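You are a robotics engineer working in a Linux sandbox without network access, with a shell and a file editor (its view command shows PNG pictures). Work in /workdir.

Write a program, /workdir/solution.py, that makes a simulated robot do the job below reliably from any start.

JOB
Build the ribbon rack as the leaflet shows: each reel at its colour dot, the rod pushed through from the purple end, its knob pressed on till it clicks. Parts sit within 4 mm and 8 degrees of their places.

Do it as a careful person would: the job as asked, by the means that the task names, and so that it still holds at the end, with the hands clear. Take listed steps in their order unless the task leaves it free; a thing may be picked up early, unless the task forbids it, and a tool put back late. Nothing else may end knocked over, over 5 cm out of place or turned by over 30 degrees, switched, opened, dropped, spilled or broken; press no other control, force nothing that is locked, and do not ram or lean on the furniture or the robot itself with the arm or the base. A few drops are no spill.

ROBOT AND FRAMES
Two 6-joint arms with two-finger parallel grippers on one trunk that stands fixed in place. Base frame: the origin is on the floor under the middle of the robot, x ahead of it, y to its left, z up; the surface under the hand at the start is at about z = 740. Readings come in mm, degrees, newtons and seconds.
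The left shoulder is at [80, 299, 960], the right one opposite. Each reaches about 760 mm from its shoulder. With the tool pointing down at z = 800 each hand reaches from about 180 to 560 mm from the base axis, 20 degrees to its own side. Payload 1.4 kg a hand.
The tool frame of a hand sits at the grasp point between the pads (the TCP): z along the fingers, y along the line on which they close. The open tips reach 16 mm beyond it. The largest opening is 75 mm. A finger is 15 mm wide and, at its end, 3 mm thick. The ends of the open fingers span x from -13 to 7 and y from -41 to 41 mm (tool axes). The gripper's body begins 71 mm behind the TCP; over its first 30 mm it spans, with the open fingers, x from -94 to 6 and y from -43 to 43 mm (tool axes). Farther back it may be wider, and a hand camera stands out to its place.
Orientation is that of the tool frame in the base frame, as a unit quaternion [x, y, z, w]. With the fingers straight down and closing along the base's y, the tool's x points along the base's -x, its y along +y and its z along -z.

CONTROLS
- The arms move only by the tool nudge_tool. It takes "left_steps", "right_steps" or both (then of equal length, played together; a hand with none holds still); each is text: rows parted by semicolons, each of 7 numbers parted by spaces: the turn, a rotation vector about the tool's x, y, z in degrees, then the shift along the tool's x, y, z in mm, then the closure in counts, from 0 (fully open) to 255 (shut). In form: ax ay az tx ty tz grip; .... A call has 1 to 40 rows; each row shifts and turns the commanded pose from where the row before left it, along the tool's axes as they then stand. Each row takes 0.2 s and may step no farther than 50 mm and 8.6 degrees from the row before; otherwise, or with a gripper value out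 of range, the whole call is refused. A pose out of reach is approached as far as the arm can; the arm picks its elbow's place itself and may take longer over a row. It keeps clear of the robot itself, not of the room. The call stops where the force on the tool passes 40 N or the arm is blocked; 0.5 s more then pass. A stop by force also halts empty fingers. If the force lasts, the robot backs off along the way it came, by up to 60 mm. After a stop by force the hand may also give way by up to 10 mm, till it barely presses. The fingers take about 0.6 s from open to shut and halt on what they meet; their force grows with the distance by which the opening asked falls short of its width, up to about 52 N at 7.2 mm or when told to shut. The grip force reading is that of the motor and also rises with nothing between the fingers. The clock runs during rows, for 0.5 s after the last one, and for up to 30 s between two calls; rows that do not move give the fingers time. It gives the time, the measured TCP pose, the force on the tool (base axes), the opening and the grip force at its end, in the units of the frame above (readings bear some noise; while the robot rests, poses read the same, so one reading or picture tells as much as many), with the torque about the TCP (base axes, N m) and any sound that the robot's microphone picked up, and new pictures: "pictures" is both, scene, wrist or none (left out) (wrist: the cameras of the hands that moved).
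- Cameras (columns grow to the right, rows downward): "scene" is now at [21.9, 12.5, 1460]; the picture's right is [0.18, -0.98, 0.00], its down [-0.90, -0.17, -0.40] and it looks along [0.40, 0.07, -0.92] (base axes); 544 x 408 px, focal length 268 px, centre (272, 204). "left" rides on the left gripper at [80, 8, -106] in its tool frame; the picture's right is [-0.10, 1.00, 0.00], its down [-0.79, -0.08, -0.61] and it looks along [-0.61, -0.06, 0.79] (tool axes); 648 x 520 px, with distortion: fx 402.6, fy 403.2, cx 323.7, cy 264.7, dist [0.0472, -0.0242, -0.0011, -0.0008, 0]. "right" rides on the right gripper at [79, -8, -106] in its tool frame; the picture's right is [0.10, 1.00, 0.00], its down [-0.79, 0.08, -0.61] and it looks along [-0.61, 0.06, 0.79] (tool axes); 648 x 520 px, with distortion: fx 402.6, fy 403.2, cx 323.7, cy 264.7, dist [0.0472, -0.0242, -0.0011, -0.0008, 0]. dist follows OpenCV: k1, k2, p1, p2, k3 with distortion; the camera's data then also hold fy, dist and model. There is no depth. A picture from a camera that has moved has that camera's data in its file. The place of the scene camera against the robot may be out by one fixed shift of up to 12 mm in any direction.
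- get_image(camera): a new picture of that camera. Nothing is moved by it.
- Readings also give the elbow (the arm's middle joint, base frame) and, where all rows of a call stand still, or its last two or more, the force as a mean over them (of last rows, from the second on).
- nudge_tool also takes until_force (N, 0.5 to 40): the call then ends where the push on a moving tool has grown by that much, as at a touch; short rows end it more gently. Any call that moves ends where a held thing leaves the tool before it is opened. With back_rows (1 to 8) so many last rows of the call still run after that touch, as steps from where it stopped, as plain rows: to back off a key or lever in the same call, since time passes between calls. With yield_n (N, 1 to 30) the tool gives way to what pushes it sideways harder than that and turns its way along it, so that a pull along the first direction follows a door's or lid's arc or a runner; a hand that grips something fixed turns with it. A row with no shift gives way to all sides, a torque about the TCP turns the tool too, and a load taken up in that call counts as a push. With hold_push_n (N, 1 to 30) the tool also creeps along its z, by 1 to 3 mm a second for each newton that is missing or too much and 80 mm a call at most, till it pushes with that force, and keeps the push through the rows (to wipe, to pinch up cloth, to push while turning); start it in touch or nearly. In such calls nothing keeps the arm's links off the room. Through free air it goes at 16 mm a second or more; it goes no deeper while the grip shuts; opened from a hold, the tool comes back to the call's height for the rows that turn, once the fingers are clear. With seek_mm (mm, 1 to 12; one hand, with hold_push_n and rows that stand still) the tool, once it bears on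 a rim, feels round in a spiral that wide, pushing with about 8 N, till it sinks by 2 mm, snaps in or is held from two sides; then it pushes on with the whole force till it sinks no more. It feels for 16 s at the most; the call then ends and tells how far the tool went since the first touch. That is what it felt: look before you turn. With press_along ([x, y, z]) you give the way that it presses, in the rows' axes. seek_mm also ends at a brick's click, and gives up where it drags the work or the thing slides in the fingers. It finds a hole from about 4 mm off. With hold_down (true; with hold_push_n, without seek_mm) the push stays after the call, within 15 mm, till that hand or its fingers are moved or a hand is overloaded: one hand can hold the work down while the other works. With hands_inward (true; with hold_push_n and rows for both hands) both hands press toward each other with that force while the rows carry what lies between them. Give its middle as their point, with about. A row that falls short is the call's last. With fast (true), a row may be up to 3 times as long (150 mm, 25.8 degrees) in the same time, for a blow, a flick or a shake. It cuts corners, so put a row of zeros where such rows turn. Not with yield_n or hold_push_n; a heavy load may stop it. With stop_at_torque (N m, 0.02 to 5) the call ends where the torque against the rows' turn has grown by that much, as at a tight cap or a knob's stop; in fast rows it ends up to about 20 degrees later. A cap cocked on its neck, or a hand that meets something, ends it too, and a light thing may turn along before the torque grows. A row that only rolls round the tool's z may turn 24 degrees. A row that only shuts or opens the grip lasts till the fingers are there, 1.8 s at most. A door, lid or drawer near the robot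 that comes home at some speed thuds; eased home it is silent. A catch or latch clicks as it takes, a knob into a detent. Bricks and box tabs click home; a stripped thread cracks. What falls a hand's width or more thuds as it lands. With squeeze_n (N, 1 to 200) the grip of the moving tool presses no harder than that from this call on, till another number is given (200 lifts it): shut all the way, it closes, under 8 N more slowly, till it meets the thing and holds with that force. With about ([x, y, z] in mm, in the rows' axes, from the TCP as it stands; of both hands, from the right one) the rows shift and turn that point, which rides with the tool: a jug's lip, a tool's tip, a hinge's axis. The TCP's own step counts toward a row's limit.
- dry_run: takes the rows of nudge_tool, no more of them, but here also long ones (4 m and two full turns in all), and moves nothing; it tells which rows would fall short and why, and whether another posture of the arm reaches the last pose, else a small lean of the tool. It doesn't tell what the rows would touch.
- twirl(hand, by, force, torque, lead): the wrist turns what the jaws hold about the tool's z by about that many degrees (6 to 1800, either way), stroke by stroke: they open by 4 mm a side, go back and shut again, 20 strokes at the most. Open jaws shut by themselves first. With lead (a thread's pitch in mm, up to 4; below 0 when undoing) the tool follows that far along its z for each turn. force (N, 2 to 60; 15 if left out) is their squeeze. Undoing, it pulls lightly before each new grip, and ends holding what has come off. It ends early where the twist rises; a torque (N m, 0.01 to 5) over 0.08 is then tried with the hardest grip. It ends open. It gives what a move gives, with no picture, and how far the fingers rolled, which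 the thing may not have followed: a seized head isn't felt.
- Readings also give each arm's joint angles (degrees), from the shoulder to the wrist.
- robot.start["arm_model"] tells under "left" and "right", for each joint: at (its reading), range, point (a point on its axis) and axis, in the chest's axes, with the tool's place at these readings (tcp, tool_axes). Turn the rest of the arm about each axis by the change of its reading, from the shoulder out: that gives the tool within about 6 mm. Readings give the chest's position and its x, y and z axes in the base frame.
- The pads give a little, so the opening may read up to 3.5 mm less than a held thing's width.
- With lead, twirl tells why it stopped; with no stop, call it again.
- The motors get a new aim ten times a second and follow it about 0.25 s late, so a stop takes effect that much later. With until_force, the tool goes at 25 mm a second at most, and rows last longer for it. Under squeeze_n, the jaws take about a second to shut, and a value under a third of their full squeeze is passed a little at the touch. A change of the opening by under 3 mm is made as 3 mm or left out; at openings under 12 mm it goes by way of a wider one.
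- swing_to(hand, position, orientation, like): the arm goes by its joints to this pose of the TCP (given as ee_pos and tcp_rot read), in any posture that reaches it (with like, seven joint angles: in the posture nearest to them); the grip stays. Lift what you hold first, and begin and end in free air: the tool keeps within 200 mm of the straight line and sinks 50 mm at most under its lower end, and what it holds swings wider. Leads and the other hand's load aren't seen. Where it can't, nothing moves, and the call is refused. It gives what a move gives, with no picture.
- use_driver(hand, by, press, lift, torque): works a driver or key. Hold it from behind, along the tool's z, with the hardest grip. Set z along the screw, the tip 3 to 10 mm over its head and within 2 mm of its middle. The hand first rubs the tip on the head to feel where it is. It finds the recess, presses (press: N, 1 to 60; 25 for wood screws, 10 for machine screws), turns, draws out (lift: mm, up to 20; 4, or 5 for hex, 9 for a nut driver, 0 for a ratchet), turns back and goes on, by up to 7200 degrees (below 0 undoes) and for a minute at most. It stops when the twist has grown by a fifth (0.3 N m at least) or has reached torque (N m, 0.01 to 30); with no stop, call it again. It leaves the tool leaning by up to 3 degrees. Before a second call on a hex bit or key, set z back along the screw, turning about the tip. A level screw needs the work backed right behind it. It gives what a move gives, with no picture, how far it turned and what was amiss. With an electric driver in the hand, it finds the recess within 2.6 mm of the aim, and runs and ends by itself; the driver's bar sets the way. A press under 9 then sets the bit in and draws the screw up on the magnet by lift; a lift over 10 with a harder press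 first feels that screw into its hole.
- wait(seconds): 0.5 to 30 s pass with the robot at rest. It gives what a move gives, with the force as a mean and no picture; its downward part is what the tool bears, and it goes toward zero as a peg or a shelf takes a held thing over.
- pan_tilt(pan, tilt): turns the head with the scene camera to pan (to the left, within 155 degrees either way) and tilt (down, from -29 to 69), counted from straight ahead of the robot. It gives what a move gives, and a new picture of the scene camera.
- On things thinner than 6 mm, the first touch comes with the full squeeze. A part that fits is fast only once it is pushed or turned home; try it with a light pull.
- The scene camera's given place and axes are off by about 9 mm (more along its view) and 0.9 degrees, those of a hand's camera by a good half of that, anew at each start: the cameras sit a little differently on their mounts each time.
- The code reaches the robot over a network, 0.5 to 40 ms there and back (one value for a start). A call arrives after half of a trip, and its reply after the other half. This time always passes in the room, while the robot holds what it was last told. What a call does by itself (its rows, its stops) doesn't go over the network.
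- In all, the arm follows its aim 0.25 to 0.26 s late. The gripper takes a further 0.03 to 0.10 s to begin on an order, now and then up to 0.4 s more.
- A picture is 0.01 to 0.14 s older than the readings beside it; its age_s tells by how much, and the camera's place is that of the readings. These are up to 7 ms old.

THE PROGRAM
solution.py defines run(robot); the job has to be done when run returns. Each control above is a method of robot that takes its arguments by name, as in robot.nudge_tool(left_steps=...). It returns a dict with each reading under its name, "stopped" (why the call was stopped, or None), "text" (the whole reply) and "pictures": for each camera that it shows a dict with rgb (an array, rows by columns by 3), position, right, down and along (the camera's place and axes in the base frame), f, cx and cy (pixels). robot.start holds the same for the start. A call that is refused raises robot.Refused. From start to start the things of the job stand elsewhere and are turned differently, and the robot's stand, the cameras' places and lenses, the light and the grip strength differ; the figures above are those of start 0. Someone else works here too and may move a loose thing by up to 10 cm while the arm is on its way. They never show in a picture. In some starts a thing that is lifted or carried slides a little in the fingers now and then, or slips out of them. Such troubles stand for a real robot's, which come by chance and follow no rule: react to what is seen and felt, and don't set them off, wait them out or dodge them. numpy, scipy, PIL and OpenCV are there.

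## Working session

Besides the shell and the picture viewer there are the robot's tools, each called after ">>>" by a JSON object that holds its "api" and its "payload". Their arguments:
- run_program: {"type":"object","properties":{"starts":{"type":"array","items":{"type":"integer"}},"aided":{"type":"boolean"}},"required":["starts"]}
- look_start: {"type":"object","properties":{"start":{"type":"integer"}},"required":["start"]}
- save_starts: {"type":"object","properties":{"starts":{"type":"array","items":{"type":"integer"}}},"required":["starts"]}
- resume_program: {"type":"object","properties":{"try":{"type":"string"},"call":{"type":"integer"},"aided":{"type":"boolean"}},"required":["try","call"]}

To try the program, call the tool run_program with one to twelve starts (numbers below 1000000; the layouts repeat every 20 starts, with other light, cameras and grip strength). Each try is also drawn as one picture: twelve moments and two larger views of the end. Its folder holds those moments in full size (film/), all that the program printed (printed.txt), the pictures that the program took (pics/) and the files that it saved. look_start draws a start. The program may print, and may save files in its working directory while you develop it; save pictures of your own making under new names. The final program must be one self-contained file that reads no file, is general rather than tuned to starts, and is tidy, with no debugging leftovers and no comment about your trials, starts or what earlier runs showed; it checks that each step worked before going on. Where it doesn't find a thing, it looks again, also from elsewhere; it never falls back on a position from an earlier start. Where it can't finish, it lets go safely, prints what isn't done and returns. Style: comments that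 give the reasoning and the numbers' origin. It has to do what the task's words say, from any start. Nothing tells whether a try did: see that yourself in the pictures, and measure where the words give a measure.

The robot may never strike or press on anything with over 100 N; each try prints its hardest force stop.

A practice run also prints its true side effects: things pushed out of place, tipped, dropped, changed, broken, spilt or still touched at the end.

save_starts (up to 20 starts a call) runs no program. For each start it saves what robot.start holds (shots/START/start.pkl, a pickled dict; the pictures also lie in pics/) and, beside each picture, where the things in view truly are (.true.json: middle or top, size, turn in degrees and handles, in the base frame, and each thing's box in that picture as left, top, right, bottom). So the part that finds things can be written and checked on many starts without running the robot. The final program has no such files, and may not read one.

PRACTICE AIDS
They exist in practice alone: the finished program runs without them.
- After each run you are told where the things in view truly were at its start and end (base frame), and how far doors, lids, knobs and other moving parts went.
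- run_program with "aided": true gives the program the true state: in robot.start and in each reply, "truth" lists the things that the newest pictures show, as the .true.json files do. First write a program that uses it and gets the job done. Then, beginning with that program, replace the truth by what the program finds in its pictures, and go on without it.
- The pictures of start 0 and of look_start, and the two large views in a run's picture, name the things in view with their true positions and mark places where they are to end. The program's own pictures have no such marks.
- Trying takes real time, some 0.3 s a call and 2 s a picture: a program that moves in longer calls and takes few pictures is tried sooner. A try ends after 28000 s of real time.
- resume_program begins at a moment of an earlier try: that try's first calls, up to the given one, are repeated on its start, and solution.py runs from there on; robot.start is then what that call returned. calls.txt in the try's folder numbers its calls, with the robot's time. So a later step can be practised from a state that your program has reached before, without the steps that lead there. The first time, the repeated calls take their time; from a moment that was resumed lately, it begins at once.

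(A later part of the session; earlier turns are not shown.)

```bash
cd /workdir; cat dev/src/6b_hands.py
```

```text
# ---------------------------------------------------------------- taking hold

HALFWAY = 50      # the cost of a set-down that needs a second turn


def rolled(T):
    """A round part's pose, rolled about its axis so that its z is up."""
    y = T[:3, 1]
    x = unit(np.cross(y, Z) + 1e-6 * X)
    return frame(np.array([x, np.cross(np.cross(x, y), x), np.cross(x, y)]).T, T[:3, 3])


def filled(hulls):
    """The corners of convex bodies, and points on the lines between them."""
    pairs = [(hull[::1 + len(hull) // 12], s) for hull in hulls for s in (.2, .5)]
    return np.vstack(hulls + [(s * P[:, None] + (1 - s) * P).reshape(-1, 3) for P, s in pairs])


class Chart:
    """Heights over the board, on a 2 mm grid seen from above."""

    def __init__(self, hulls):
        self.heights = np.zeros((400, 500), np.float32)
        for hull in sorted(hulls, key=lambda hull: hull[:, 2].max()):
            corners = np.c_[self.cells(hull)[::-1]].astype(np.int32)
            cv2.fillConvexPoly(self.heights, cv2.convexHull(corners), float(hull[:, 2].max() - BOARD_Z))

    @staticmethod
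    def cells(P):
        return np.round(P[:, 0] / 2).astype(int).clip(0, 399), np.round(P[:, 1] / 2 + 250).astype(int).clip(0, 499)

    @staticmethod
    def points():
        x, y = np.mgrid[0:800:2, -500:500:2]
        return np.stack([x, y, np.full(x.shape, BOARD_Z)], -1)

    def clearance(self, P):
        return (P[:, 2] - BOARD_Z - self.heights[self.cells(P)]).min()


def plain_mat(views, base):
    """The cells of a chart that these views show as bare mat. The holders have the mat's colour,
    and give themselves away by their edges."""
    points = Chart.points()
    near = norm(points - base[:3, 3]) < 180
    seen, marked = np.zeros((2, *near.shape), bool)
    for view in views:
        uv = view.project(np.eye(4), points)
        shown = view.shows(uv) & (view.pose[2, 3] - BOARD_Z > .5 * norm(points - view.pose[:3, 3]))
        colour = cv2.GaussianBlur(view.sample(uv), (0, 0), .8)
        greenish = shown & near & (redness(colour) < .05)
        if greenish.any():
            step = cv2.morphologyEx(light(colour), cv2.MORPH_GRADIENT, np.ones((3, 3), np.uint8))
            mat = np.median(colour[greenish], 0)
            inner = cv2.erode(shown.astype(np.uint8), np.ones((7, 7), np.uint8)) > 0
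            marked |= inner & ((step > .1) | (hue_step(colour, mat) > .08))
            seen |= inner
    return seen & ~marked


def pinches(part):
    """The ways to hold a part, as its pose, the width held and the tool's pose in its frame.
    The middle of the pads lies 9 mm beyond the TCP."""
    kind, pad = part.kind, shift(0, 0, -9)
    if kind.round:
        poses = [rolled(part.pose) @ turn(roll * Y) for roll in range(0, 360, 15)]
        faces = [(z, 0) for z in (8, 20) if kind in REELS.values()]
        edges = [(8, -25 * Y), (kind.width, ROD_GRIP * Y)] if kind is ROD else [(np.ptp(kind.hulls[0][:, 0]), 0 * Y)]
    else:
        poses = [part.pose]
        faces = [(z, spin) for z in (12, 24) for spin in range(0, 360, 5)]
        edges = [(46, 0 * Z), (40, 20 * Z)]      # across the shoulders, and across the sloping sides
    grasps = [(kind.width, shift(z * Z) @ turn(spin * Y) @ hand_down(yaw) @ pad) for z, spin in faces for yaw in (0, 180)]
    grasps += [(width, shift(at) @ turn(lean * X) @ hand_down(yaw) @ pad)
               for width, at in edges for lean in range(-150, 151, 5) for yaw in (90, -90)]
    return [(pose, width, grasp) for pose in poses for width, grasp in grasps]


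def set_downs(kind):
    """The attitudes in which a part may be let go, with their costs. Most are a little off the one
    that it is taken from, and it rocks into that: a plate from up to 32 degrees, a reel from 22 and
    the knob from 45. The costly ones are halfway stops, from which a second turn gets it there."""
    yaws = range(-180, 180, 15)
    if kind is ROD:
        tilts, yaws = [(0, -2.4 * X)], (0, 15, -15)
    elif kind is KNOB:
        tilts, yaws = [(abs(a) / 4, a * X) for a in (0, 15, -15, 28, -28)] + [(HALFWAY, 90 * X), (HALFWAY, -90 * X)], (0, 30, -30)
    elif kind.round:
        tilts = [(abs(a) / 2, a * X) for a in (0, 8, -8)] + [(HALFWAY, 90 * X), (HALFWAY, -90 * X)]
    else:
        tilts = [(abs(a) / 3, a * Y) for a in range(-24, 25, 6)]
    out = [(cost + 4 * abs(np.sin(np.radians(yaw))), turn(yaw * Z) @ turn(tilt)) for cost, tilt in tilts for yaw in yaws]
    if not kind.round:      # with its top to one side, where the wrist leans best
        out += [(HALFWAY, turn(yaw * Z) @ turn(ON_SIDE * s * Y)) for yaw in (90, -90) for s in (1, -1)]
        out += [(HALFWAY + 5, turn(yaw * Z) @ turn(90 * s * X)) for yaw in (0, 180) for s in (1, -1)]
    return out


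def on_mat(kind, attitude, spot):
    part = Part(kind, frame(attitude[:3, :3]))
    return shift(*(spot - part.middle())[:2], BOARD_Z - part.bottom()) @ part.pose


class Hands(Cell):
    """Picks parts up, and first sets right those that have fallen."""

    def place(self, part):
        return self.base @ part.pose if part in self.built else part.pose

    def holder(self):
        return next((arm for arm in self.arms if arm.part is not None), None)

    def refine(self, arm, part):
        """Looks at a part from just over it, where the arm's error is that of the grasp."""
        sights, fits = [(arm.look(), part.kind.seen(part.pose)[0])], []
        spread = 5, 5, 3, .3, .01 if part.kind.round else .5, 3
        for yaw in 0, -5, 5:
            if not any(fit.share > .85 for fit in fits):
                guess = best_shift(sights, part.pose @ turn(yaw * Z), (8, .8), (8, .8), (6, 2))
                fits.append(Fit(sights, guess, spread, (6, 3, 2), part.pose))
        fit = max(fits, key=lambda fit: fit.count)
        log('  refine', part.kind.name, six(inv(part.pose) @ fit.pose), fit.count, round(fit.share, 2))
        if fit.share < .5 or fit.count < 20:
            raise Trouble(f'the {part.kind.name} is not where it was')
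        part.pose = fit.pose

    def grip(self, arm, part, grasp, spare, width):
        """Goes down around the part and shuts. grasp is the tool's pose in the part's frame."""
        kind, pose = part.kind, self.place(part)
        T = pose @ grasp
        over = shift(24 * unit(Z - T[:3, 1] * T[2, 1])) @ T
        arm.move(over, step=15)
        arm.settle(over, within=(1.5, 3, 1.5), tries=2)
        arm.move(T, step=8)
        for _ in range(4):
            arm.settle(T, within=(1.2, 1.2, 1.5), tries=10)
            if abs(gap(T, arm.pose())[2]) > 2.5:
                log('  short', gap(T, arm.pose()), arm.read('wrist_force'))
                raise Trouble(f'the fingers do not get down around the {kind.name}')
            arm.set_opening(0)
            if arm.width() < width + 2:
                break
            log('  wide', arm.width(), six(inv(pose) @ arm.pose()), arm.read('wrist_force'))
            arm.set_opening(width + 2 * spare)     # they have met the rails that it lies between
            T = shift(0, 0, 1.5) @ T
        # Shut, the fingers have the part midway between them and square to them.
        off, across = six(grasp @ inv(arm.pose()) @ pose), grasp[:3, 1]
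        log('  took', kind.name, arm.width(), off)
        if not .8 * width - 1 < arm.width() < width + 2:      # the pads give, so the opening reads low
            raise Trouble(f'the fingers did not get the {kind.name}')
        arm.part, arm.span = part, arm.width()
        arm.grip = inv(grasp) @ shift(off[:3] - across * (off[:3] @ across)) @ turn(across * (off[3:] @ across))

    def take(self, arm, part, grasp, spare, aside):
        """Picks a part up. The fingers open by spare on either side; from aside the camera sees past them."""
        self.make_room(arm, self.place(part)[:3, 3])
        arm.set_opening(part.kind.width + 2 * spare)
        self.travel(arm, self.place(part) @ shift(aside) @ grasp)
        if part in self.built:
            self.see_base(arm)
        else:
            self.refine(arm, part)
        self.grip(arm, part, grasp, spare, part.kind.width)
        if part in self.built:
            self.built.remove(part)
            part.pose = self.base @ part.pose
        arm.move(shift(0, 0, 20) @ arm.pose(), step=5)

    def hand_points(self, arm, opening):
        """Points of the fingers' ends, and of all that lies behind them: camera and wrist, too."""
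        hulls = hand_hulls(opening)
        camera = apply(arm.mount, box((-22, 22), (-22, 22), (-25, 3)))
        return filled(hulls[0:4:2]), filled(hulls[1:4:2] + [hulls[4], camera, box((0, -90), (-45, 45), (-100, -220))])

    def with_room(self, kind, plans):
        """The first of these plans, as fetch takes them, that keeps the hand off the board and the rack."""
        chart = Chart(self.rack())
        for plan in filter(None, plans):
            arm, pose, grasp, spare, _ = plan
            if chart.clearance(apply(pose @ grasp, np.vstack(self.hand_points(arm, kind.width + 2 * spare)))) > 0:
                return plan
        return None

    def open_mat(self, arm, part):
        """A chart of all that stands about the part, and a few spots of bare mat where this arm works well."""
        views = [self.survey(apply(self.base, [x, y * arm.sign, -BASE_HEIGHT])) for y in (0, 240) for x in (-85, 90)]
        plain = plain_mat([view for view in views if view], self.base)
        chart, points = Chart(self.rack() + self.neighbours(part)), Chart.points()
        apart = norm(points - part.middle())
        # What isn't bare mat is at least a holder, 16 mm high; beyond the mat stands the leaflet.
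        chart.heights = np.maximum(chart.heights, 18 * (~plain & (apart > 55)))
        chart.heights[points[..., 0] > points[plain.sum(1) > 40, 0, 0].max(initial=self.base[0, 3] + 100) + 25] = 300
        bare = 2 * cv2.distanceTransform((plain & (chart.heights == 0)).astype(np.uint8), cv2.DIST_L2, 3)
        # An arm leans its hand most freely some 380 mm from its shoulder.
        merit = np.minimum(bare, 50) - .1 * abs(norm((points - arm.points[0])[..., :2]) - 380) - .02 * apart
        merit[bare < 28] = -np.inf
        spots = []
        while len(spots) < 6 and merit.max() > -np.inf:
            spots.append(points.reshape(-1, 3)[merit.argmax()])
            merit[norm(points - spots[-1]) < 60] = -np.inf
        log('  spots', [spot[:2] - self.base[:2, 3].round() for spot in spots])
        return chart, spots

    def picks(self, arm, part, chart):
        """The grasps that the hand has room for: merit, the part's pose, width, grasp and spare."""
        hands, floor = {}, max(BOARD_Z, part.bottom() - 3) + .5
        for pose, width, grasp in pinches(part):
            T = pose @ grasp
            if T[2, 2] > -.5 or abs(T[2, 1]) > .75:
                continue
            for spare in 8, 3:
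                if (width, spare) not in hands:
                    hands[width, spare] = self.hand_points(arm, width + 2 * spare)
                tips, rest = hands[width, spare]
                raised = shift(0, 0, max(0, floor - apply(T, tips)[:, 2].min())) @ T
                clear = chart.clearance(apply(raised, rest))
                if (raised[2, 3] < T[2, 3] + 10 and clear > 1 and chart.clearance(apply(raised, tips)) > 0
                        and all(norm(gap(raised, failed)) > 20 for failed in self.failed) and arm.room(raised) > 3):
                    yield min(clear, 10) + spare / 2 - 10 * abs(T[2, 1]) - 8 * T[2, 2], pose, width, inv(pose) @ raised, spare
                    break

    def plan_turn(self, arm, part, chart, spots, plan, dearest=np.inf):
        """The best grasp to take the part by and the pose to let it go in, such that plan can then
        take it, at once or after a second turn."""
        kind, points = part.kind, filled(part.kind.hulls)
        goals = [(cost + n, on_mat(kind, T, spot)) for cost, T in set_downs(kind) for n, spot in enumerate(spots)]
        goals = [(cost, goal) for cost, goal in goals if cost < dearest and chart.clearance(apply(goal, points)) > -1]

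        @functools.cache
        def leads_on(n):
            cost, goal = goals[n]
            if cost >= HALFWAY:
                return self.plan_turn(arm, Part(kind, goal), chart, spots, plan, HALFWAY)
            return plan(Part(kind, shift(goal[:3, 3]) @ turn(np.degrees(np.arctan2(-goal[0, 1], goal[1, 1])) * Z)))

        options = []
        for merit, pose, width, grasp, spare in self.picks(arm, part, chart):
            hand = np.vstack(self.hand_points(arm, width + 8))
            for n, (cost, goal) in enumerate(goals):
                T = goal @ grasp
                if T[2, 2] < -.5 and (clear := chart.clearance(apply(T, hand))) > 0:
                    options.append((merit + min(clear, 8) - 8 * T[2, 2] - cost, n, T, (pose, width, grasp, spare, goal)))
        options.sort(key=lambda option: -option[0])
        for merit, n, T, option in options[:1500] + [each for each in options[1500:] if goals[each[1]][0] >= HALFWAY]:
            if arm.room(T) > 3 and arm.room(self.raised(arm, T)) > 3 and leads_on(n):
                log('  turn', arm.side, round(merit, 1), round(goals[n][0], 1), option[1], option[3], six(inv(self.base) @ option[4]), (option[0] @ option[2])[:3, 2], T[:3, 2])
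                return option
        return None

    def swing(self, arm, T):
        """Travels by way of the upright hand, so that the wrist never turns the long way round."""
        self.travel(arm, self.aloft(arm, shift((arm.pose() + T)[:3, 3] / 2 * [1, 1, 0]) @ hand_down()))
        self.travel(arm, T)

    def set_down(self, arm, goal, above):
        """Lowers the held part on to the mat from above mm over its goal, till it is felt to stand."""
        T, part = goal @ inv(arm.grip), arm.part
        self.swing(arm, shift(0, 0, above + 8) @ T)
        arm.settle(shift(0, 0, above) @ T, within=(3, 2, 1.2))
        free = arm.read('wrist_force')[2]
        for height in range(above - 3, -8, -3):
            arm.move(shift(0, 0, height) @ T, pressing=True)
            log('  down', height, gap(arm.pose(), T), arm.read('wrist_force'))
            if arm.read('wrist_force')[2] > max(free, 0) + 2:
                break
        self.let_go(arm, 4)
        arm.move(shift(0, 0, 45) @ arm.pose(), step=8)
        arm.set_opening(75)
        self.swing(arm, self.aloft(arm, shift(goal[:3, 3]) @ hand_down()))
        part.pose, self.lost_at, self.astray = goal, goal[:3, 3], True
        self.loose.append(part)

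    def set_right(self, part, plan, first=None):
        """Takes a part that lies amiss in whatever way it can be had, and sets it down on bare mat."""
        first = first or self.nearer(part.middle())
        for arm in first, self.other(first):
            option = self.plan_turn(arm, part, *self.open_mat(arm, part), plan)
            if option:
                part.pose, width, grasp, spare, goal = option
                self.park(self.other(arm))
                arm.set_opening(width + 2 * spare)
                self.failed.append(part.pose @ grasp)       # unless it gets past the grip
                self.swing(arm, shift(0, 0, 35) @ part.pose @ grasp)
                self.grip(arm, part, grasp, spare, width)
                self.failed.pop()
                self.astray = True      # in this grasp it is of no use
                arm.move(shift(0, 0, 20) @ arm.pose(), step=5)
                return self.set_down(arm, goal, 5)
        raise Trouble(f'the {part.kind.name} lies where no hand gets at it')

    def lay_down(self, arm):
        """Sets the held part on bare mat the way up that it was taken, to be looked at anew."""
        chart, spots = self.open_mat(arm, arm.part)
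        for goal in (on_mat(arm.part.kind, arm.part.pose, spot) for spot in spots):
            T = goal @ inv(arm.grip)
            points = np.vstack([*self.hand_points(arm, arm.width() + 8), filled(arm.load())])
            if arm.room(T) > 3 and chart.clearance(apply(T, points)) > -2:
                self.park(self.other(arm))
                return self.set_down(arm, goal, 17)

    def fetch(self, kind, plan, arm=None):
        """Takes a part as plan has it: arm, the part's pose, grasp, spare and aside, or None if it can't."""
        for _ in range(4):
            part = self.find(kind, arm)
            how = plan(part)
            if how and not self.awkward:
                part.pose = how[1]
                self.take(how[0], part, *how[2:])
                self.astray = False
                return how[0]
            self.awkward = False
            self.set_right(part, plan, arm)
        raise Trouble(f'the {kind.name} can not be set right')
```

```bash
cd /workdir; cat dev/src/7_job.py
```

```text
# ---------------------------------------------------------------- the job

LEAN = 35            # for rod and knob: the fingers' sloping edge then stands clear of the end plates
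ROD_HOME = -4.2      # the rod's middle along the rack when its head is at the end plate
STUB_TIP = 104
SLOT_ORDER = 0, 5, 1, 2, 3, 4


def slot_pose(slot):
    return shift(AXIS_X, SLOT_Y[slot], 0)


def both_ways(T):
    """Plates and reels are the same on both faces. The pose that faces left comes first."""
    return sorted([T, T @ turn(180 * Z)], key=lambda T: -T[1, 1])[:1 + (abs(T[1, 1]) < .6)]


class Job(Hands):

    def check_grip(self, arm, views, pivot):
        """Finds the part in the fingers. It can only have slid along them or turned between them."""
        kind, T = arm.part.kind, arm.pose() @ arm.grip
        sights = [(view, kind.shape) for view in views]
        closing = abs(arm.grip[1, :3]).argmax()
        free = [axis for axis in range(3) if axis != closing]
        spin = 0 if kind.round and closing == 1 else 1
        E = np.eye(3)
        poses = np.array([T @ shift(pivot + a * E[free[0]] + b * E[free[1]]) @ turn(c * E[closing]) @ shift(-pivot)
                          for a, b, c in grid((7, 1), (7, 1), (15 * spin, 3) if kind is not ROD else (4, .25))])
        spread = np.full(6, .2)
        spread[free], spread[3 + closing] = 5, 5 if spin else .01
        if kind is ROD:
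            spread[[2, 5]] = 2, .7
        if kind in (ROD, KNOB):
            spread[1] = .7
        at = shift(pivot)
        about = [(view, placed(shape, inv(at))) for view, shape in sights]
        stayed = Fit(about, T @ at, np.minimum(spread, 1.5), (4, 3, 2))
        slid = Fit(about, best_of(sights, T, poses) @ at, spread, (4, 3, 2), T @ at)
        fit = slid if slid.count > 1.1 * stayed.count else stayed
        log('  grip', kind.name, six(inv(T @ at) @ fit.pose), fit.count, round(fit.share, 2), 'SLID' if fit is slid else '', stayed.count)
        if fit.share < .4:
            raise Trouble(f'the {kind.name} is not to be made out in the fingers')
        arm.grip = inv(arm.pose()) @ fit.pose @ inv(at)

    def on_rack(self, arm, goal):
        """The held part's pose against its goal on the rack."""
        return gap(inv(self.base) @ arm.pose() @ arm.grip, goal)

    # -- plates and reels

    def lower_in(self, arm, goal, entry, tip, tries):
        """Lowers the held part to its goal on the rack; entry mm above it, it may catch on a rim.
        Friction holds a tip where it lands, and the wrist is too soft to drag it along. So the
        part is tapped down by the shoulder alone, which leaves the other joints where they were
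        set, and is lifted and aimed anew until it sinks in. True if it has."""
        point, rim_at = apply(arm.grip, tip), entry

        def tool(*p):
            return self.base @ shift(p) @ goal @ inv(arm.grip)

        def height():
            return self.on_rack(arm, goal)[2] - rim_at

        def stroke(mm):
            arm.turn_joints(np.eye(6)[SHOULDER] * mm / sink[2], 3, mm < 0)

        def come_down():
            """Straight down from over the rails, which stand 9 mm high beside the slots."""
            arm.move(tool(0, 0, entry + 16), step=8)
            self.see_base(arm)
            arm.settle(tool(0, 0, entry + 14), point, within=(1.5, 3, 1.5), tries=3)
            arm.move(tool(0, 0, entry + 5), step=4)

        self.travel(arm, tool(0, 0, entry + 16))
        come_down()
        for dx, dy in tries:
            self.see_base(arm)
            sink = arm.jacobian(point)[:3, SHOULDER]
            way = sink / sink[2]
            aimed = arm.settle(shift(4.5 * way) @ tool(dx, dy, rim_at), point, unit(way), (.5, 1.8, (1.3, 1.3, .8)), 12)
            before = self.on_rack(arm, goal)
            if height() > 7.5 and arm.read('wrist_force')[2] > 2.5:
                log('  stuck', before, arm.read('wrist_force'))
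                come_down()
                continue
            stroke(-9 - height())
            if height() > -4 and arm.read('wrist_force')[2] < 3:
                stroke(-12)
            log('  tap', aimed, (dx, dy), before[:3] - [0, 0, rim_at] - way * (before[2] - rim_at), before[2:] - [entry, 0, 0, 0], '->', self.on_rack(arm, goal)[:3] - [0, 0, entry], arm.read('wrist_force'))
            if height() > -2:
                rim_at = (rim_at + entry + np.clip(height() + rim_at - entry + 1, -1, 3)) / 2
                stroke(4 - height())
                continue
            for extra, slack in (6, 3.5), (14, 5.5):
                x, y = self.on_rack(arm, goal)[:2]
                arm.move(tool(x / 2, y / 2, -extra), step=4, pressing=True)
                self.see_base(arm)
                log('  home', self.on_rack(arm, goal), arm.read('wrist_force'))
                if self.on_rack(arm, goal)[2] < slack:
                    return True
            arm.move(shift(0, 0, 5 - height()) @ arm.pose(), step=4)
        arm.move(shift(0, 0, 16) @ arm.pose(), step=4)
        return False

    def shows(self, view, part):
        """Whether a view has this part at its place on the rack."""
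        base = view and self.base_in(view)
        if base is None:
            return False
        fit = Fit([(view, part.kind.seen(part.pose)[0])], base @ part.pose, (1.5, 2, 2, 1.5, .5, 1.5), (4, 3, 2))
        log('  left', part.kind.name, gap(inv(base) @ fit.pose, part.pose), fit.count, round(fit.share, 2))
        return fit.share > .3 and norm(gap(inv(base) @ fit.pose, part.pose)[:3]) < 4

    def check_built(self, arm, part):
        """A part that has been let go has to show at its place, from here or else from two other sides."""
        target = self.place(part)[:3, 3]
        if not (self.shows(arm.look(), part)
                or any(self.shows(self.view_from(arm, target, yaw, 10, 260), part) for yaw in (0, 50))):
            self.built.remove(part)
            self.lost_at = target
            raise Trouble(f'the {part.kind.name} has not stayed in its place')

    def leave(self, arm, goal, spare):
        part = arm.part
        part.pose = goal
        self.built.append(part)
        self.let_go(arm, spare)
        arm.move(shift(0, 0, 32) @ arm.pose(), step=10)
        arm.set_opening(75)
        self.check_built(arm, part)

    def free_slots(self, kind, arm):
        """Empty slots for this kind of plate, the nearest to the arm first."""
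        slots = [slot for slot in ((0, 5) if kind is END_PLATE else (1, 2, 3, 4)) if not self.in_slot(slot)]
        return slots[::arm.sign]

    def in_slot(self, slot):
        return next((part for part in self.built if np.allclose(part.pose, slot_pose(slot))), None)

    def take_plate(self, kind, slot):
        """Takes a plate by its faces, pitched no more than reach needs, with 4 degrees to spare should it
        turn in the fingers. If that is over 25 degrees, it is taken for a nearer slot instead."""
        def grasp(pitch):
            return shift(0, 0, 32) @ hand_down(pitch=pitch)

        def first_of(source, options):
            for arm, target, most in options:
                pitch = self.least_pitch(arm, lambda pitch: [
                    shift(0, 0, up) @ T for up in (0, 72)
                    for T in (source @ grasp(pitch), self.base @ slot_pose(target) @ grasp(pitch - 4))], most)
                if pitch is not None:
                    return arm, source, grasp(pitch), 12, (0, 25, 45)
            return None

        def plan(part):
            arm = self.nearer(part.middle())
            options = [(arm, slot, 25), (arm, self.free_slots(kind, arm)[0], 40)]
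            return kind.stands(part.pose) and self.with_room(kind, (first_of(T, options) for T in both_ways(part.pose)))

        log('PLATE', slot)
        waiting = [part for part in map(self.in_slot, SLOT_ORDER[SLOT_ORDER.index(slot):]) if part]
        if not waiting:
            return self.fetch(kind, plan)
        arm = self.nearer((self.base @ slot_pose(slot))[:3, 3])
        how = first_of(self.place(waiting[0]), [(arm, slot, 40), (self.other(arm), slot, 40)])
        if how is None:
            raise OutOfReach(arm)
        self.take(how[0], waiting[0], *how[2:])
        return how[0]

    def set_plate(self, arm, slot):
        """Sets the held plate in its slot or, if this arm doesn't reach that, in one where it waits for the other."""
        other, kind = self.other(arm), arm.part.kind
        for reach in (.6, 1, 1.5):
            # Edge-on, the hand's own camera can't tell how far forward the plate sits; the other one can.
            spot = self.base @ shift(-30, 118 * arm.sign, 45)
            self.park(other)
            self.travel(arm, spot @ inv(arm.grip))
            side = self.view_from(other, spot[:3, 3], 85, 22, 380, 33)
            own = self.see_base(arm)
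            base = side and self.base_in(side)
            if base is None:
                raise Trouble(f'the {other.side} camera does not make out the base')
            side.pose = self.base @ inv(base) @ side.pose
            self.check_grip(arm, [own, side], AXIS_Z * Z)
            self.park(other)
            goals = [slot_pose(s) for s in [slot] + self.free_slots(kind, arm)]
            goal = max(goals, key=lambda goal: min(5, *(
                arm.room(self.base @ shift(0, 0, up) @ goal @ inv(arm.grip)) for up in (0, 72))))
            tries = reach * np.array([(0, 0), (0, 0), (-1, 0), (1, 0), (0, .5), (0, -.5)])
            if self.lower_in(arm, goal, TAB, -TAB * Z, tries):
                return self.leave(arm, goal, 6)
        raise Trouble(f'the {kind.name} does not go in')

    def fit_plate(self, slot):
        for _ in range(4):
            if self.in_slot(slot):
                return
            self.set_plate(self.holder() or self.take_plate(DIVIDER if 0 < slot < 5 else END_PLATE, slot), slot)
        raise Trouble('neither arm reaches the slot')

    def fit_reel(self, colour):
        """A reel is taken by its faces, 13 mm over its middle; about its axis the hand may stand at any pitch."""
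        kind, grasp = REELS[colour], shift(0, 0, 29) @ hand_down()

        def pitched(arm, T):
            pitch = self.least_pitch(
                arm, lambda pitch: [shift(0, 0, up) @ T @ turn(-pitch * Y) @ grasp for up in (0, 62)], 45)
            return None if pitch is None else T @ turn(-pitch * Y)

        def plan(part):
            arm = self.nearer(part.middle())
            poses = (pitched(arm, rolled(T)) for T in both_ways(part.pose) if abs(T[2, 1]) < .3)
            return self.with_room(kind, ((arm, T, grasp, 8, (0, -20 * arm.sign, 45)) for T in poses if T is not None))

        log('REEL', colour)
        arm = self.holder() or self.fetch(kind, plan)
        goal = pitched(arm, self.base @ shift(AXIS_X, DOT_Y[colour], 27))
        if goal is None:
            raise OutOfReach(arm)
        goal = inv(self.base) @ goal
        self.travel(arm, self.aloft(arm, self.base @ goal @ grasp))
        self.check_grip(arm, [arm.look()], np.zeros(3))
        if not self.lower_in(arm, goal, 38, np.zeros(3), [(0, 0), (0, -1), (0, 1), (0, 0), (0, -2), (0, 2)]):
            raise Trouble(f'the {colour} reel does not go in')
        self.leave(arm, goal, 3)

    # -- rod and knob

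    def take_round(self, arm, kind, y):
        """Takes rod or knob across its axis at y, with the camera behind it and the fingers clear of the board."""
        aspect = hand_down(-90 * arm.sign, LEAN)

        def plan(part):
            if part.pose[1, 1] < .5 or abs(part.pose[2, 1]) > .25:
                return None
            level = rolled(part.pose)
            pitch = self.least_pitch(arm, lambda pitch: [
                shift(0, 0, up) @ level @ turn(-pitch * Y) @ shift(0, y, 8) @ aspect for up in (0, 60)], 45, 2)
            if pitch is None:
                return None
            T = level @ turn(-pitch * Y)
            lowest = apply(T @ shift(0, y, 0) @ aspect, np.vstack(hand_hulls(22)))[:, 2].min()
            axis = apply(T, y * Y)[2]
            depth = 5.3 if axis < BOARD_Z + 14.5 else 9     # on the board, the tips have to stay over its rails
            up = np.clip((axis - depth - lowest) / np.cos(np.radians(pitch)), 8, 14)
            return self.with_room(kind, [(arm, T, shift(0, y, up) @ aspect, 5, (0, 10 * arm.sign, 35))])

        self.fetch(kind, plan, arm)

    def axis_goal(self, arm, y, travel):
        """The pose on the rack's axis at y, rolled so that the arm reaches it and travel mm before."""
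        def goal(pitch):
            return shift(AXIS_X, y, AXIS_Z) @ turn(-pitch * Y)
        pitch = self.least_pitch(arm, lambda pitch: [
            self.base @ shift(0, arm.sign * back, 0) @ goal(pitch) @ inv(arm.grip) for back in (0, travel)], 45, 10)
        if pitch is None:
            raise OutOfReach(arm)
        return goal(pitch)

    def thread_rod(self):
        arm, other = self.right, self.left
        log('ROD')
        if arm.part is None:
            self.take_round(arm, ROD, ROD_GRIP)
        self.park(other)
        goal = self.axis_goal(arm, ROD_HOME, 215)
        entry = SLOT_Y[5] - 6 - STUB_TIP - ROD_HOME

        def tool(y, x=0, z=0):
            return self.base @ shift(x, y, z) @ goal @ inv(arm.grip)

        def depth():
            return self.on_rack(arm, goal)[1]

        self.travel(arm, tool(entry - 30))
        self.check_grip(arm, [arm.look()], -93 * Y)
        arm.way_out = tool(entry - 20)
        point = apply(arm.grip, STUB_TIP * Y)
        for dx, dz in [(0, 0), (0, 0), (0, 1.5), (0, -1.5), (1.5, 0), (-1.5, 0)] * 2:
            for _ in range(2):
                self.see_base(arm, END_ON)
                arm.settle(tool(entry - 10, dx, dz), point, self.base[:3, 1], (.6, 2, .7), 8)
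            log('  aimed', six(inv(self.base @ shift(0, entry, 0) @ goal @ shift(0, STUB_TIP, 0)) @ arm.pose() @ arm.grip @ shift(0, STUB_TIP, 0)))
            for y in 3, 16:
                arm.steer(tool(entry + y, dx, dz), point, self.base[:3, 1], (.6, 2, 1.5), 3, True)
                log('  in', self.on_rack(arm, goal) - [0, entry, 0, 0, 0, 0], arm.read('wrist_force'))
            self.see_base(arm, END_ON)
            if depth() > entry + 10:
                break
            arm.move(tool(entry - 14), step=5)
        else:
            raise Trouble('the rod does not go in')
        self.view_from(other, apply(self.base, [0, 40, 20]), 60, 10, 330, 30)
        stood, aside, catches = self.base_in(other.look()), np.array([0, 0, 1.]), 0
        for _ in range(40):
            was = depth()
            arm.move(tool(min(was + 15, 5), aside[0], aside[2]), step=5, pressing=True)
            force = arm.read('wrist_force') @ self.base[:3, :3]
            # About 4 N push the whole rack along. The camera that stands still sees that best.
            view = other.look()
            stands = self.base_in(view)
            if stood is not None and stands is not None:
                self.base = stands @ inv(stood) @ self.base
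            stood = stands
            base = self.base_in(arm.look(), END_ON)
            if base is not None and norm(gap(base, self.base)) < 4:     # near the end, the hand hides the base
                self.base = base
            log('  rod', self.on_rack(arm, goal), force, aside)
            # The holes guide the rod, so the hand gives way to them: 2 N stand for about 1 mm.
            aside = np.clip(.8 * aside + .2 * Z + .5 * (force - np.clip(force, -.7, .7)), -3, 3)
            if depth() > -6 and (self.find_stub(view) or 0) > ROD_HOME + STUB_TIP - 3:
                break
            if force[1] < -2.5 or depth() < was + 4:
                # A push bends the leaning wrist down, which jams the rod: draw back, and come again.
                arm.move(tool(depth() - 6, aside[0], aside[2]), step=3)
                catches += 1
                if catches % 2 == 0 and depth() > -60:      # from here on, the rod lies level by itself
                    self.reseat(arm, shift(0, depth(), 0) @ goal)
        else:
            raise Trouble('the rod does not go through')
        self.reseat(arm, goal)
        tip = self.find_stub(other.look()) or ROD_HOME + STUB_TIP
        self.see_base(other)
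        arm.way_out, arm.part.pose = None, shift(0, tip - STUB_TIP - ROD_HOME, 0) @ goal
        arm.grip = inv(arm.pose()) @ self.base @ arm.part.pose
        self.built.append(arm.part)

    def find_stub(self, view):
        """How far along the rack the rod's thin end stands beyond the red end plate; None if it doesn't show."""
        def tip(eye):
            P, *rest = ROD.shape(eye)
            return tuple(column[P[:, 1] > STUB_TIP - 6] for column in (P, *rest))

        base = self.base_in(view)
        if base is None:
            return None
        home = base @ shift(AXIS_X, ROD_HOME, AXIS_Z - .5)
        guess = best_of([(view, tip)], home, np.array([home @ shift(x, y - 3, 0) for x, y in grid((1.5, .5), (6, .5))]))
        fit = Fit([(view, tip)], guess, (1, 4, .3, .01, .01, .01), (2, 2))
        log('  stub', six(inv(home) @ fit.pose), fit.count, fit.share)
        return apply(inv(base) @ fit.pose, STUB_TIP * Y)[1] if fit.share > .6 else None

    def reseat(self, arm, lies):
        """Lets the rod drop into its holes and takes it again as it lies."""
        arm.relax()
        arm.set_opening(ROD.width + 8)
        arm.set_opening(0)
        arm.grip = inv(arm.pose()) @ self.base @ lies

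    def squeeze(self, goal, limit):
        """Both hands press towards each other along the rod, harder step by step, until it clicks.
        The wrists would bend by over 10 degrees under that force, so each motor is aimed ahead by
        what its share of the load costs it, and by what it has still given way."""
        way, knob_arm = self.base[:3, 1], self.left
        rest = {arm: arm.q() for arm in self.arms}
        extra = {arm: np.zeros(6) for arm in self.arms}
        found = 0
        for force in range(2, 26, 2):
            aims, gone = {}, {arm: gap(arm.pose(), arm.pose(rest[arm]))[:3] @ way for arm in self.arms}
            for arm in self.arms:
                J = arm.jacobian(arm.grip[:3, 3])
                along = np.linalg.solve(J, np.r_[way, 0, 0, 0])
                held = rest[arm] + along * (gone[arm] - gone[self.other(arm)]) / 2
                extra[arm] += .5 * (held - arm.q())
                lead = np.degrees(J[:3].T @ way) / 1000 * -arm.sign * force / STIFFNESS
                aim = held + arm.band[:, 0] + lead + extra[arm]
                aims[arm] = [arm.aim + (aim - arm.aim) * s for s in (1 / 3, 2 / 3, 1, 1)]
            if force > 14 and not self.allows(aims):      # so far ahead, the two hands' aims would meet
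                break
            self.play(aims, True)
            apart = self.on_rack(knob_arm, goal)[1] - self.rod_off_home()
            log('  press', force, round(apart, 1), *[x for a in self.arms for x in (a.read('wrist_force'), gap(a.pose(), a.pose(rest[a])))])
            if self.clicked:
                break
            if force == 4:
                # By now the hands read 5 mm past home if the rod's end has found the hole, and
                # 7 mm short of it if it bears on the rim, where a harder push would skid off.
                found = apart
                if apart > limit:
                    break
                knob = knob_arm.pose(rest[knob_arm]) @ knob_arm.grip
                straight = shift(knob[:3, 3]) @ turn(np.degrees(np.cross(knob[:3, 1], way))) @ frame(knob[:3, :3])
                rest[knob_arm] = knob_arm.solve(straight @ inv(knob_arm.grip), rest[knob_arm])[0]
        eased = {arm: arm.lead([arm.q()])[0] for arm in self.arms}
        n = int(max(abs(arm.aim - eased[arm]).max() for arm in self.arms) / 1.5) + 1
        self.play({arm: [arm.aim + (eased[arm] - arm.aim) * (i + 1) / n for i in range(n)] for arm in self.arms}, True)
        return found

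    def rod_off_home(self):
        """The held rod may give way along its holes, and the knob's goal with it."""
        arm = self.right
        return (inv(self.base) @ arm.pose() @ arm.grip)[1, 3] - ROD_HOME if arm.part else 0

    def hold_rod(self, rod):
        """Takes the threaded rod's head again, to back it against the knob."""
        arm, grasp = self.right, shift(0, ROD_GRIP, 8) @ hand_down(90, LEAN)
        arm.set_opening(ROD.width + 10)
        self.travel(arm, self.place(rod) @ shift(0, -25, 35) @ grasp)
        self.see_base(arm, END_ON)
        self.grip(arm, rod, grasp, 5, ROD.width)

    def press_knob(self):
        arm, back = self.left, self.right
        log('KNOB')
        rod = next(part for part in self.built if part.kind is ROD)
        if arm.part is None:
            self.take_round(arm, KNOB, 3)
        goal = self.axis_goal(arm, ROD_HOME + STUB_TIP, 45)

        def tool(y, x=0, z=0):
            return self.base @ shift(x, y + self.rod_off_home(), z) @ goal @ inv(arm.grip)

        self.travel(arm, max(tool(45, -75), tool(45, 75), key=arm.room))    # dark wood shows best against the mat
        self.check_grip(arm, [arm.look()], np.zeros(3))
        self.travel(arm, tool(40))
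        if back.part is None:
            self.hold_rod(rod)
        self.see_base(arm, END_ON)
        point = apply(arm.grip, -11 * Y)
        arm.way_out, self.clicked = tool(25), False
        # The hole has 0.9 mm to spare. A touch bends the leaning wrist down, so the aim is 1 mm high,
        # and further tries go round that.
        farthest = 0
        for n, (dx, dz) in enumerate([(0, 1), (0, 2.2), (1.4, 1), (0, -.4), (-1.4, 1), (1.4, 2.4), (-1.4, 2.4),
                                      (1.4, -.8), (-1.4, -.8), (0, -2)]):
            arm.move(tool(11 + 8, dx, dz), step=5)
            for _ in range(2):
                self.see_base(arm, END_ON)
                arm.settle(tool(11 + 6, dx, dz), point, self.base[:3, 1], (.5, 2, .9), 8)
            log('  aimed', self.on_rack(arm, goal), self.on_rack(back, rod.pose))
            for y in 9, 3:
                arm.steer(tool(y, dx, dz), point, self.base[:3, 1], (.5, 2, 1.), 2, True)
                log('  touched', self.on_rack(arm, goal), arm.read('wrist_force'), back.read('wrist_force'))
            farthest = max(farthest, self.squeeze(goal, max(1.5 + n / 4, farthest - 5.5)))
            if self.clicked:
                break
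            arm.move(shift(8 * self.base[:3, 1]) @ arm.pose(), step=4)
        else:
            raise Trouble('the knob does not click')
        log('  eased', self.on_rack(arm, goal), self.on_rack(back, rod.pose))
        knob = arm.part
        arm.way_out, knob.pose = None, goal
        self.built.append(knob)
        self.park(back)
        self.step_back(arm)
        self.check_built(arm, knob)
        self.park(arm)

    # -- the whole job

    def recover(self):
        """Gets both hands clear after a trouble, keeps what they still hold, and finds the base anew."""
        self.note(self.robot.wait(seconds=1))
        for arm in self.arms:
            if arm.part is not None and not arm.holds():
                self.lost_at, self.astray, arm.part = arm.pose()[:3, 3], arm.part not in self.built, None
            if arm.way_out is not None:
                way_out, arm.way_out = arm.way_out, None
                arm.move(way_out, step=5)
            if arm.part is None:
                arm.set_opening(arm.width() + 8)
            if arm.part not in self.built:
                self.rise(arm)
            if arm.part is None:
                arm.set_opening(75)
        busy = self.right.part is not None and self.right.part.kind is not ROD
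        self.base = self.search_base(self.right if busy else self.left, self.base_in)
        carrier = next((arm for arm in self.arms if arm.part is not None and arm.part not in self.built), None)
        if carrier and (self.awkward or self.astray):
            self.awkward = False
            self.lay_down(carrier)
        elif self.astray:
            self.survey(np.r_[self.lost_at[:2], BOARD_Z])

    def attempt(self, step, *args):
        """Tries a step up to eight times. If a part has failed twice, it is moved to bare mat and taken anew."""
        count = len(self.built)
        for troubles in range(8):
            self.awkward = troubles in (2, 5)
            try:
                if troubles:
                    self.recover()
                if len(self.built) == count or step == self.fit_plate:
                    step(*args)
                return
            except Trouble as trouble:
                log('TROUBLE', trouble)
                if troubles == 7:
                    raise

    def give_up(self):
        """Sets down what the hands hold, where it was taken, and clears them."""
        for arm in self.arms:
            try:
                if arm.way_out is not None:
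                    arm.move(arm.way_out, step=5)
                if arm.holds() and arm.part not in self.built:
                    self.park(self.other(arm))
                    self.travel(arm, shift(0, 0, 2) @ arm.part.pose @ inv(arm.grip))
                    self.let_go(arm, 5)
                self.park(arm)
            except Trouble as trouble:
                print(f'The {arm.side} hand could not be cleared: {trouble}.')


def run(robot):
    job = Job(robot)
    steps = [(f'the plate in slot {slot + 1}', job.fit_plate, slot) for slot in SLOT_ORDER]
    steps += [(f'the {colour} reel', job.fit_reel, colour) for colour in reversed(DOT_Y)]
    steps += [('the rod', job.thread_rod), ('the knob', job.press_knob)]
    try:
        job.get_ready()
        while steps:
            job.attempt(*steps[0][1:])
            steps.pop(0)
    except Trouble as trouble:
        job.give_up()
        print(f'Stopped: {trouble}. Not done:', ', '.join(step[0] for step in steps))
    else:
        print('The rack is built.')
```

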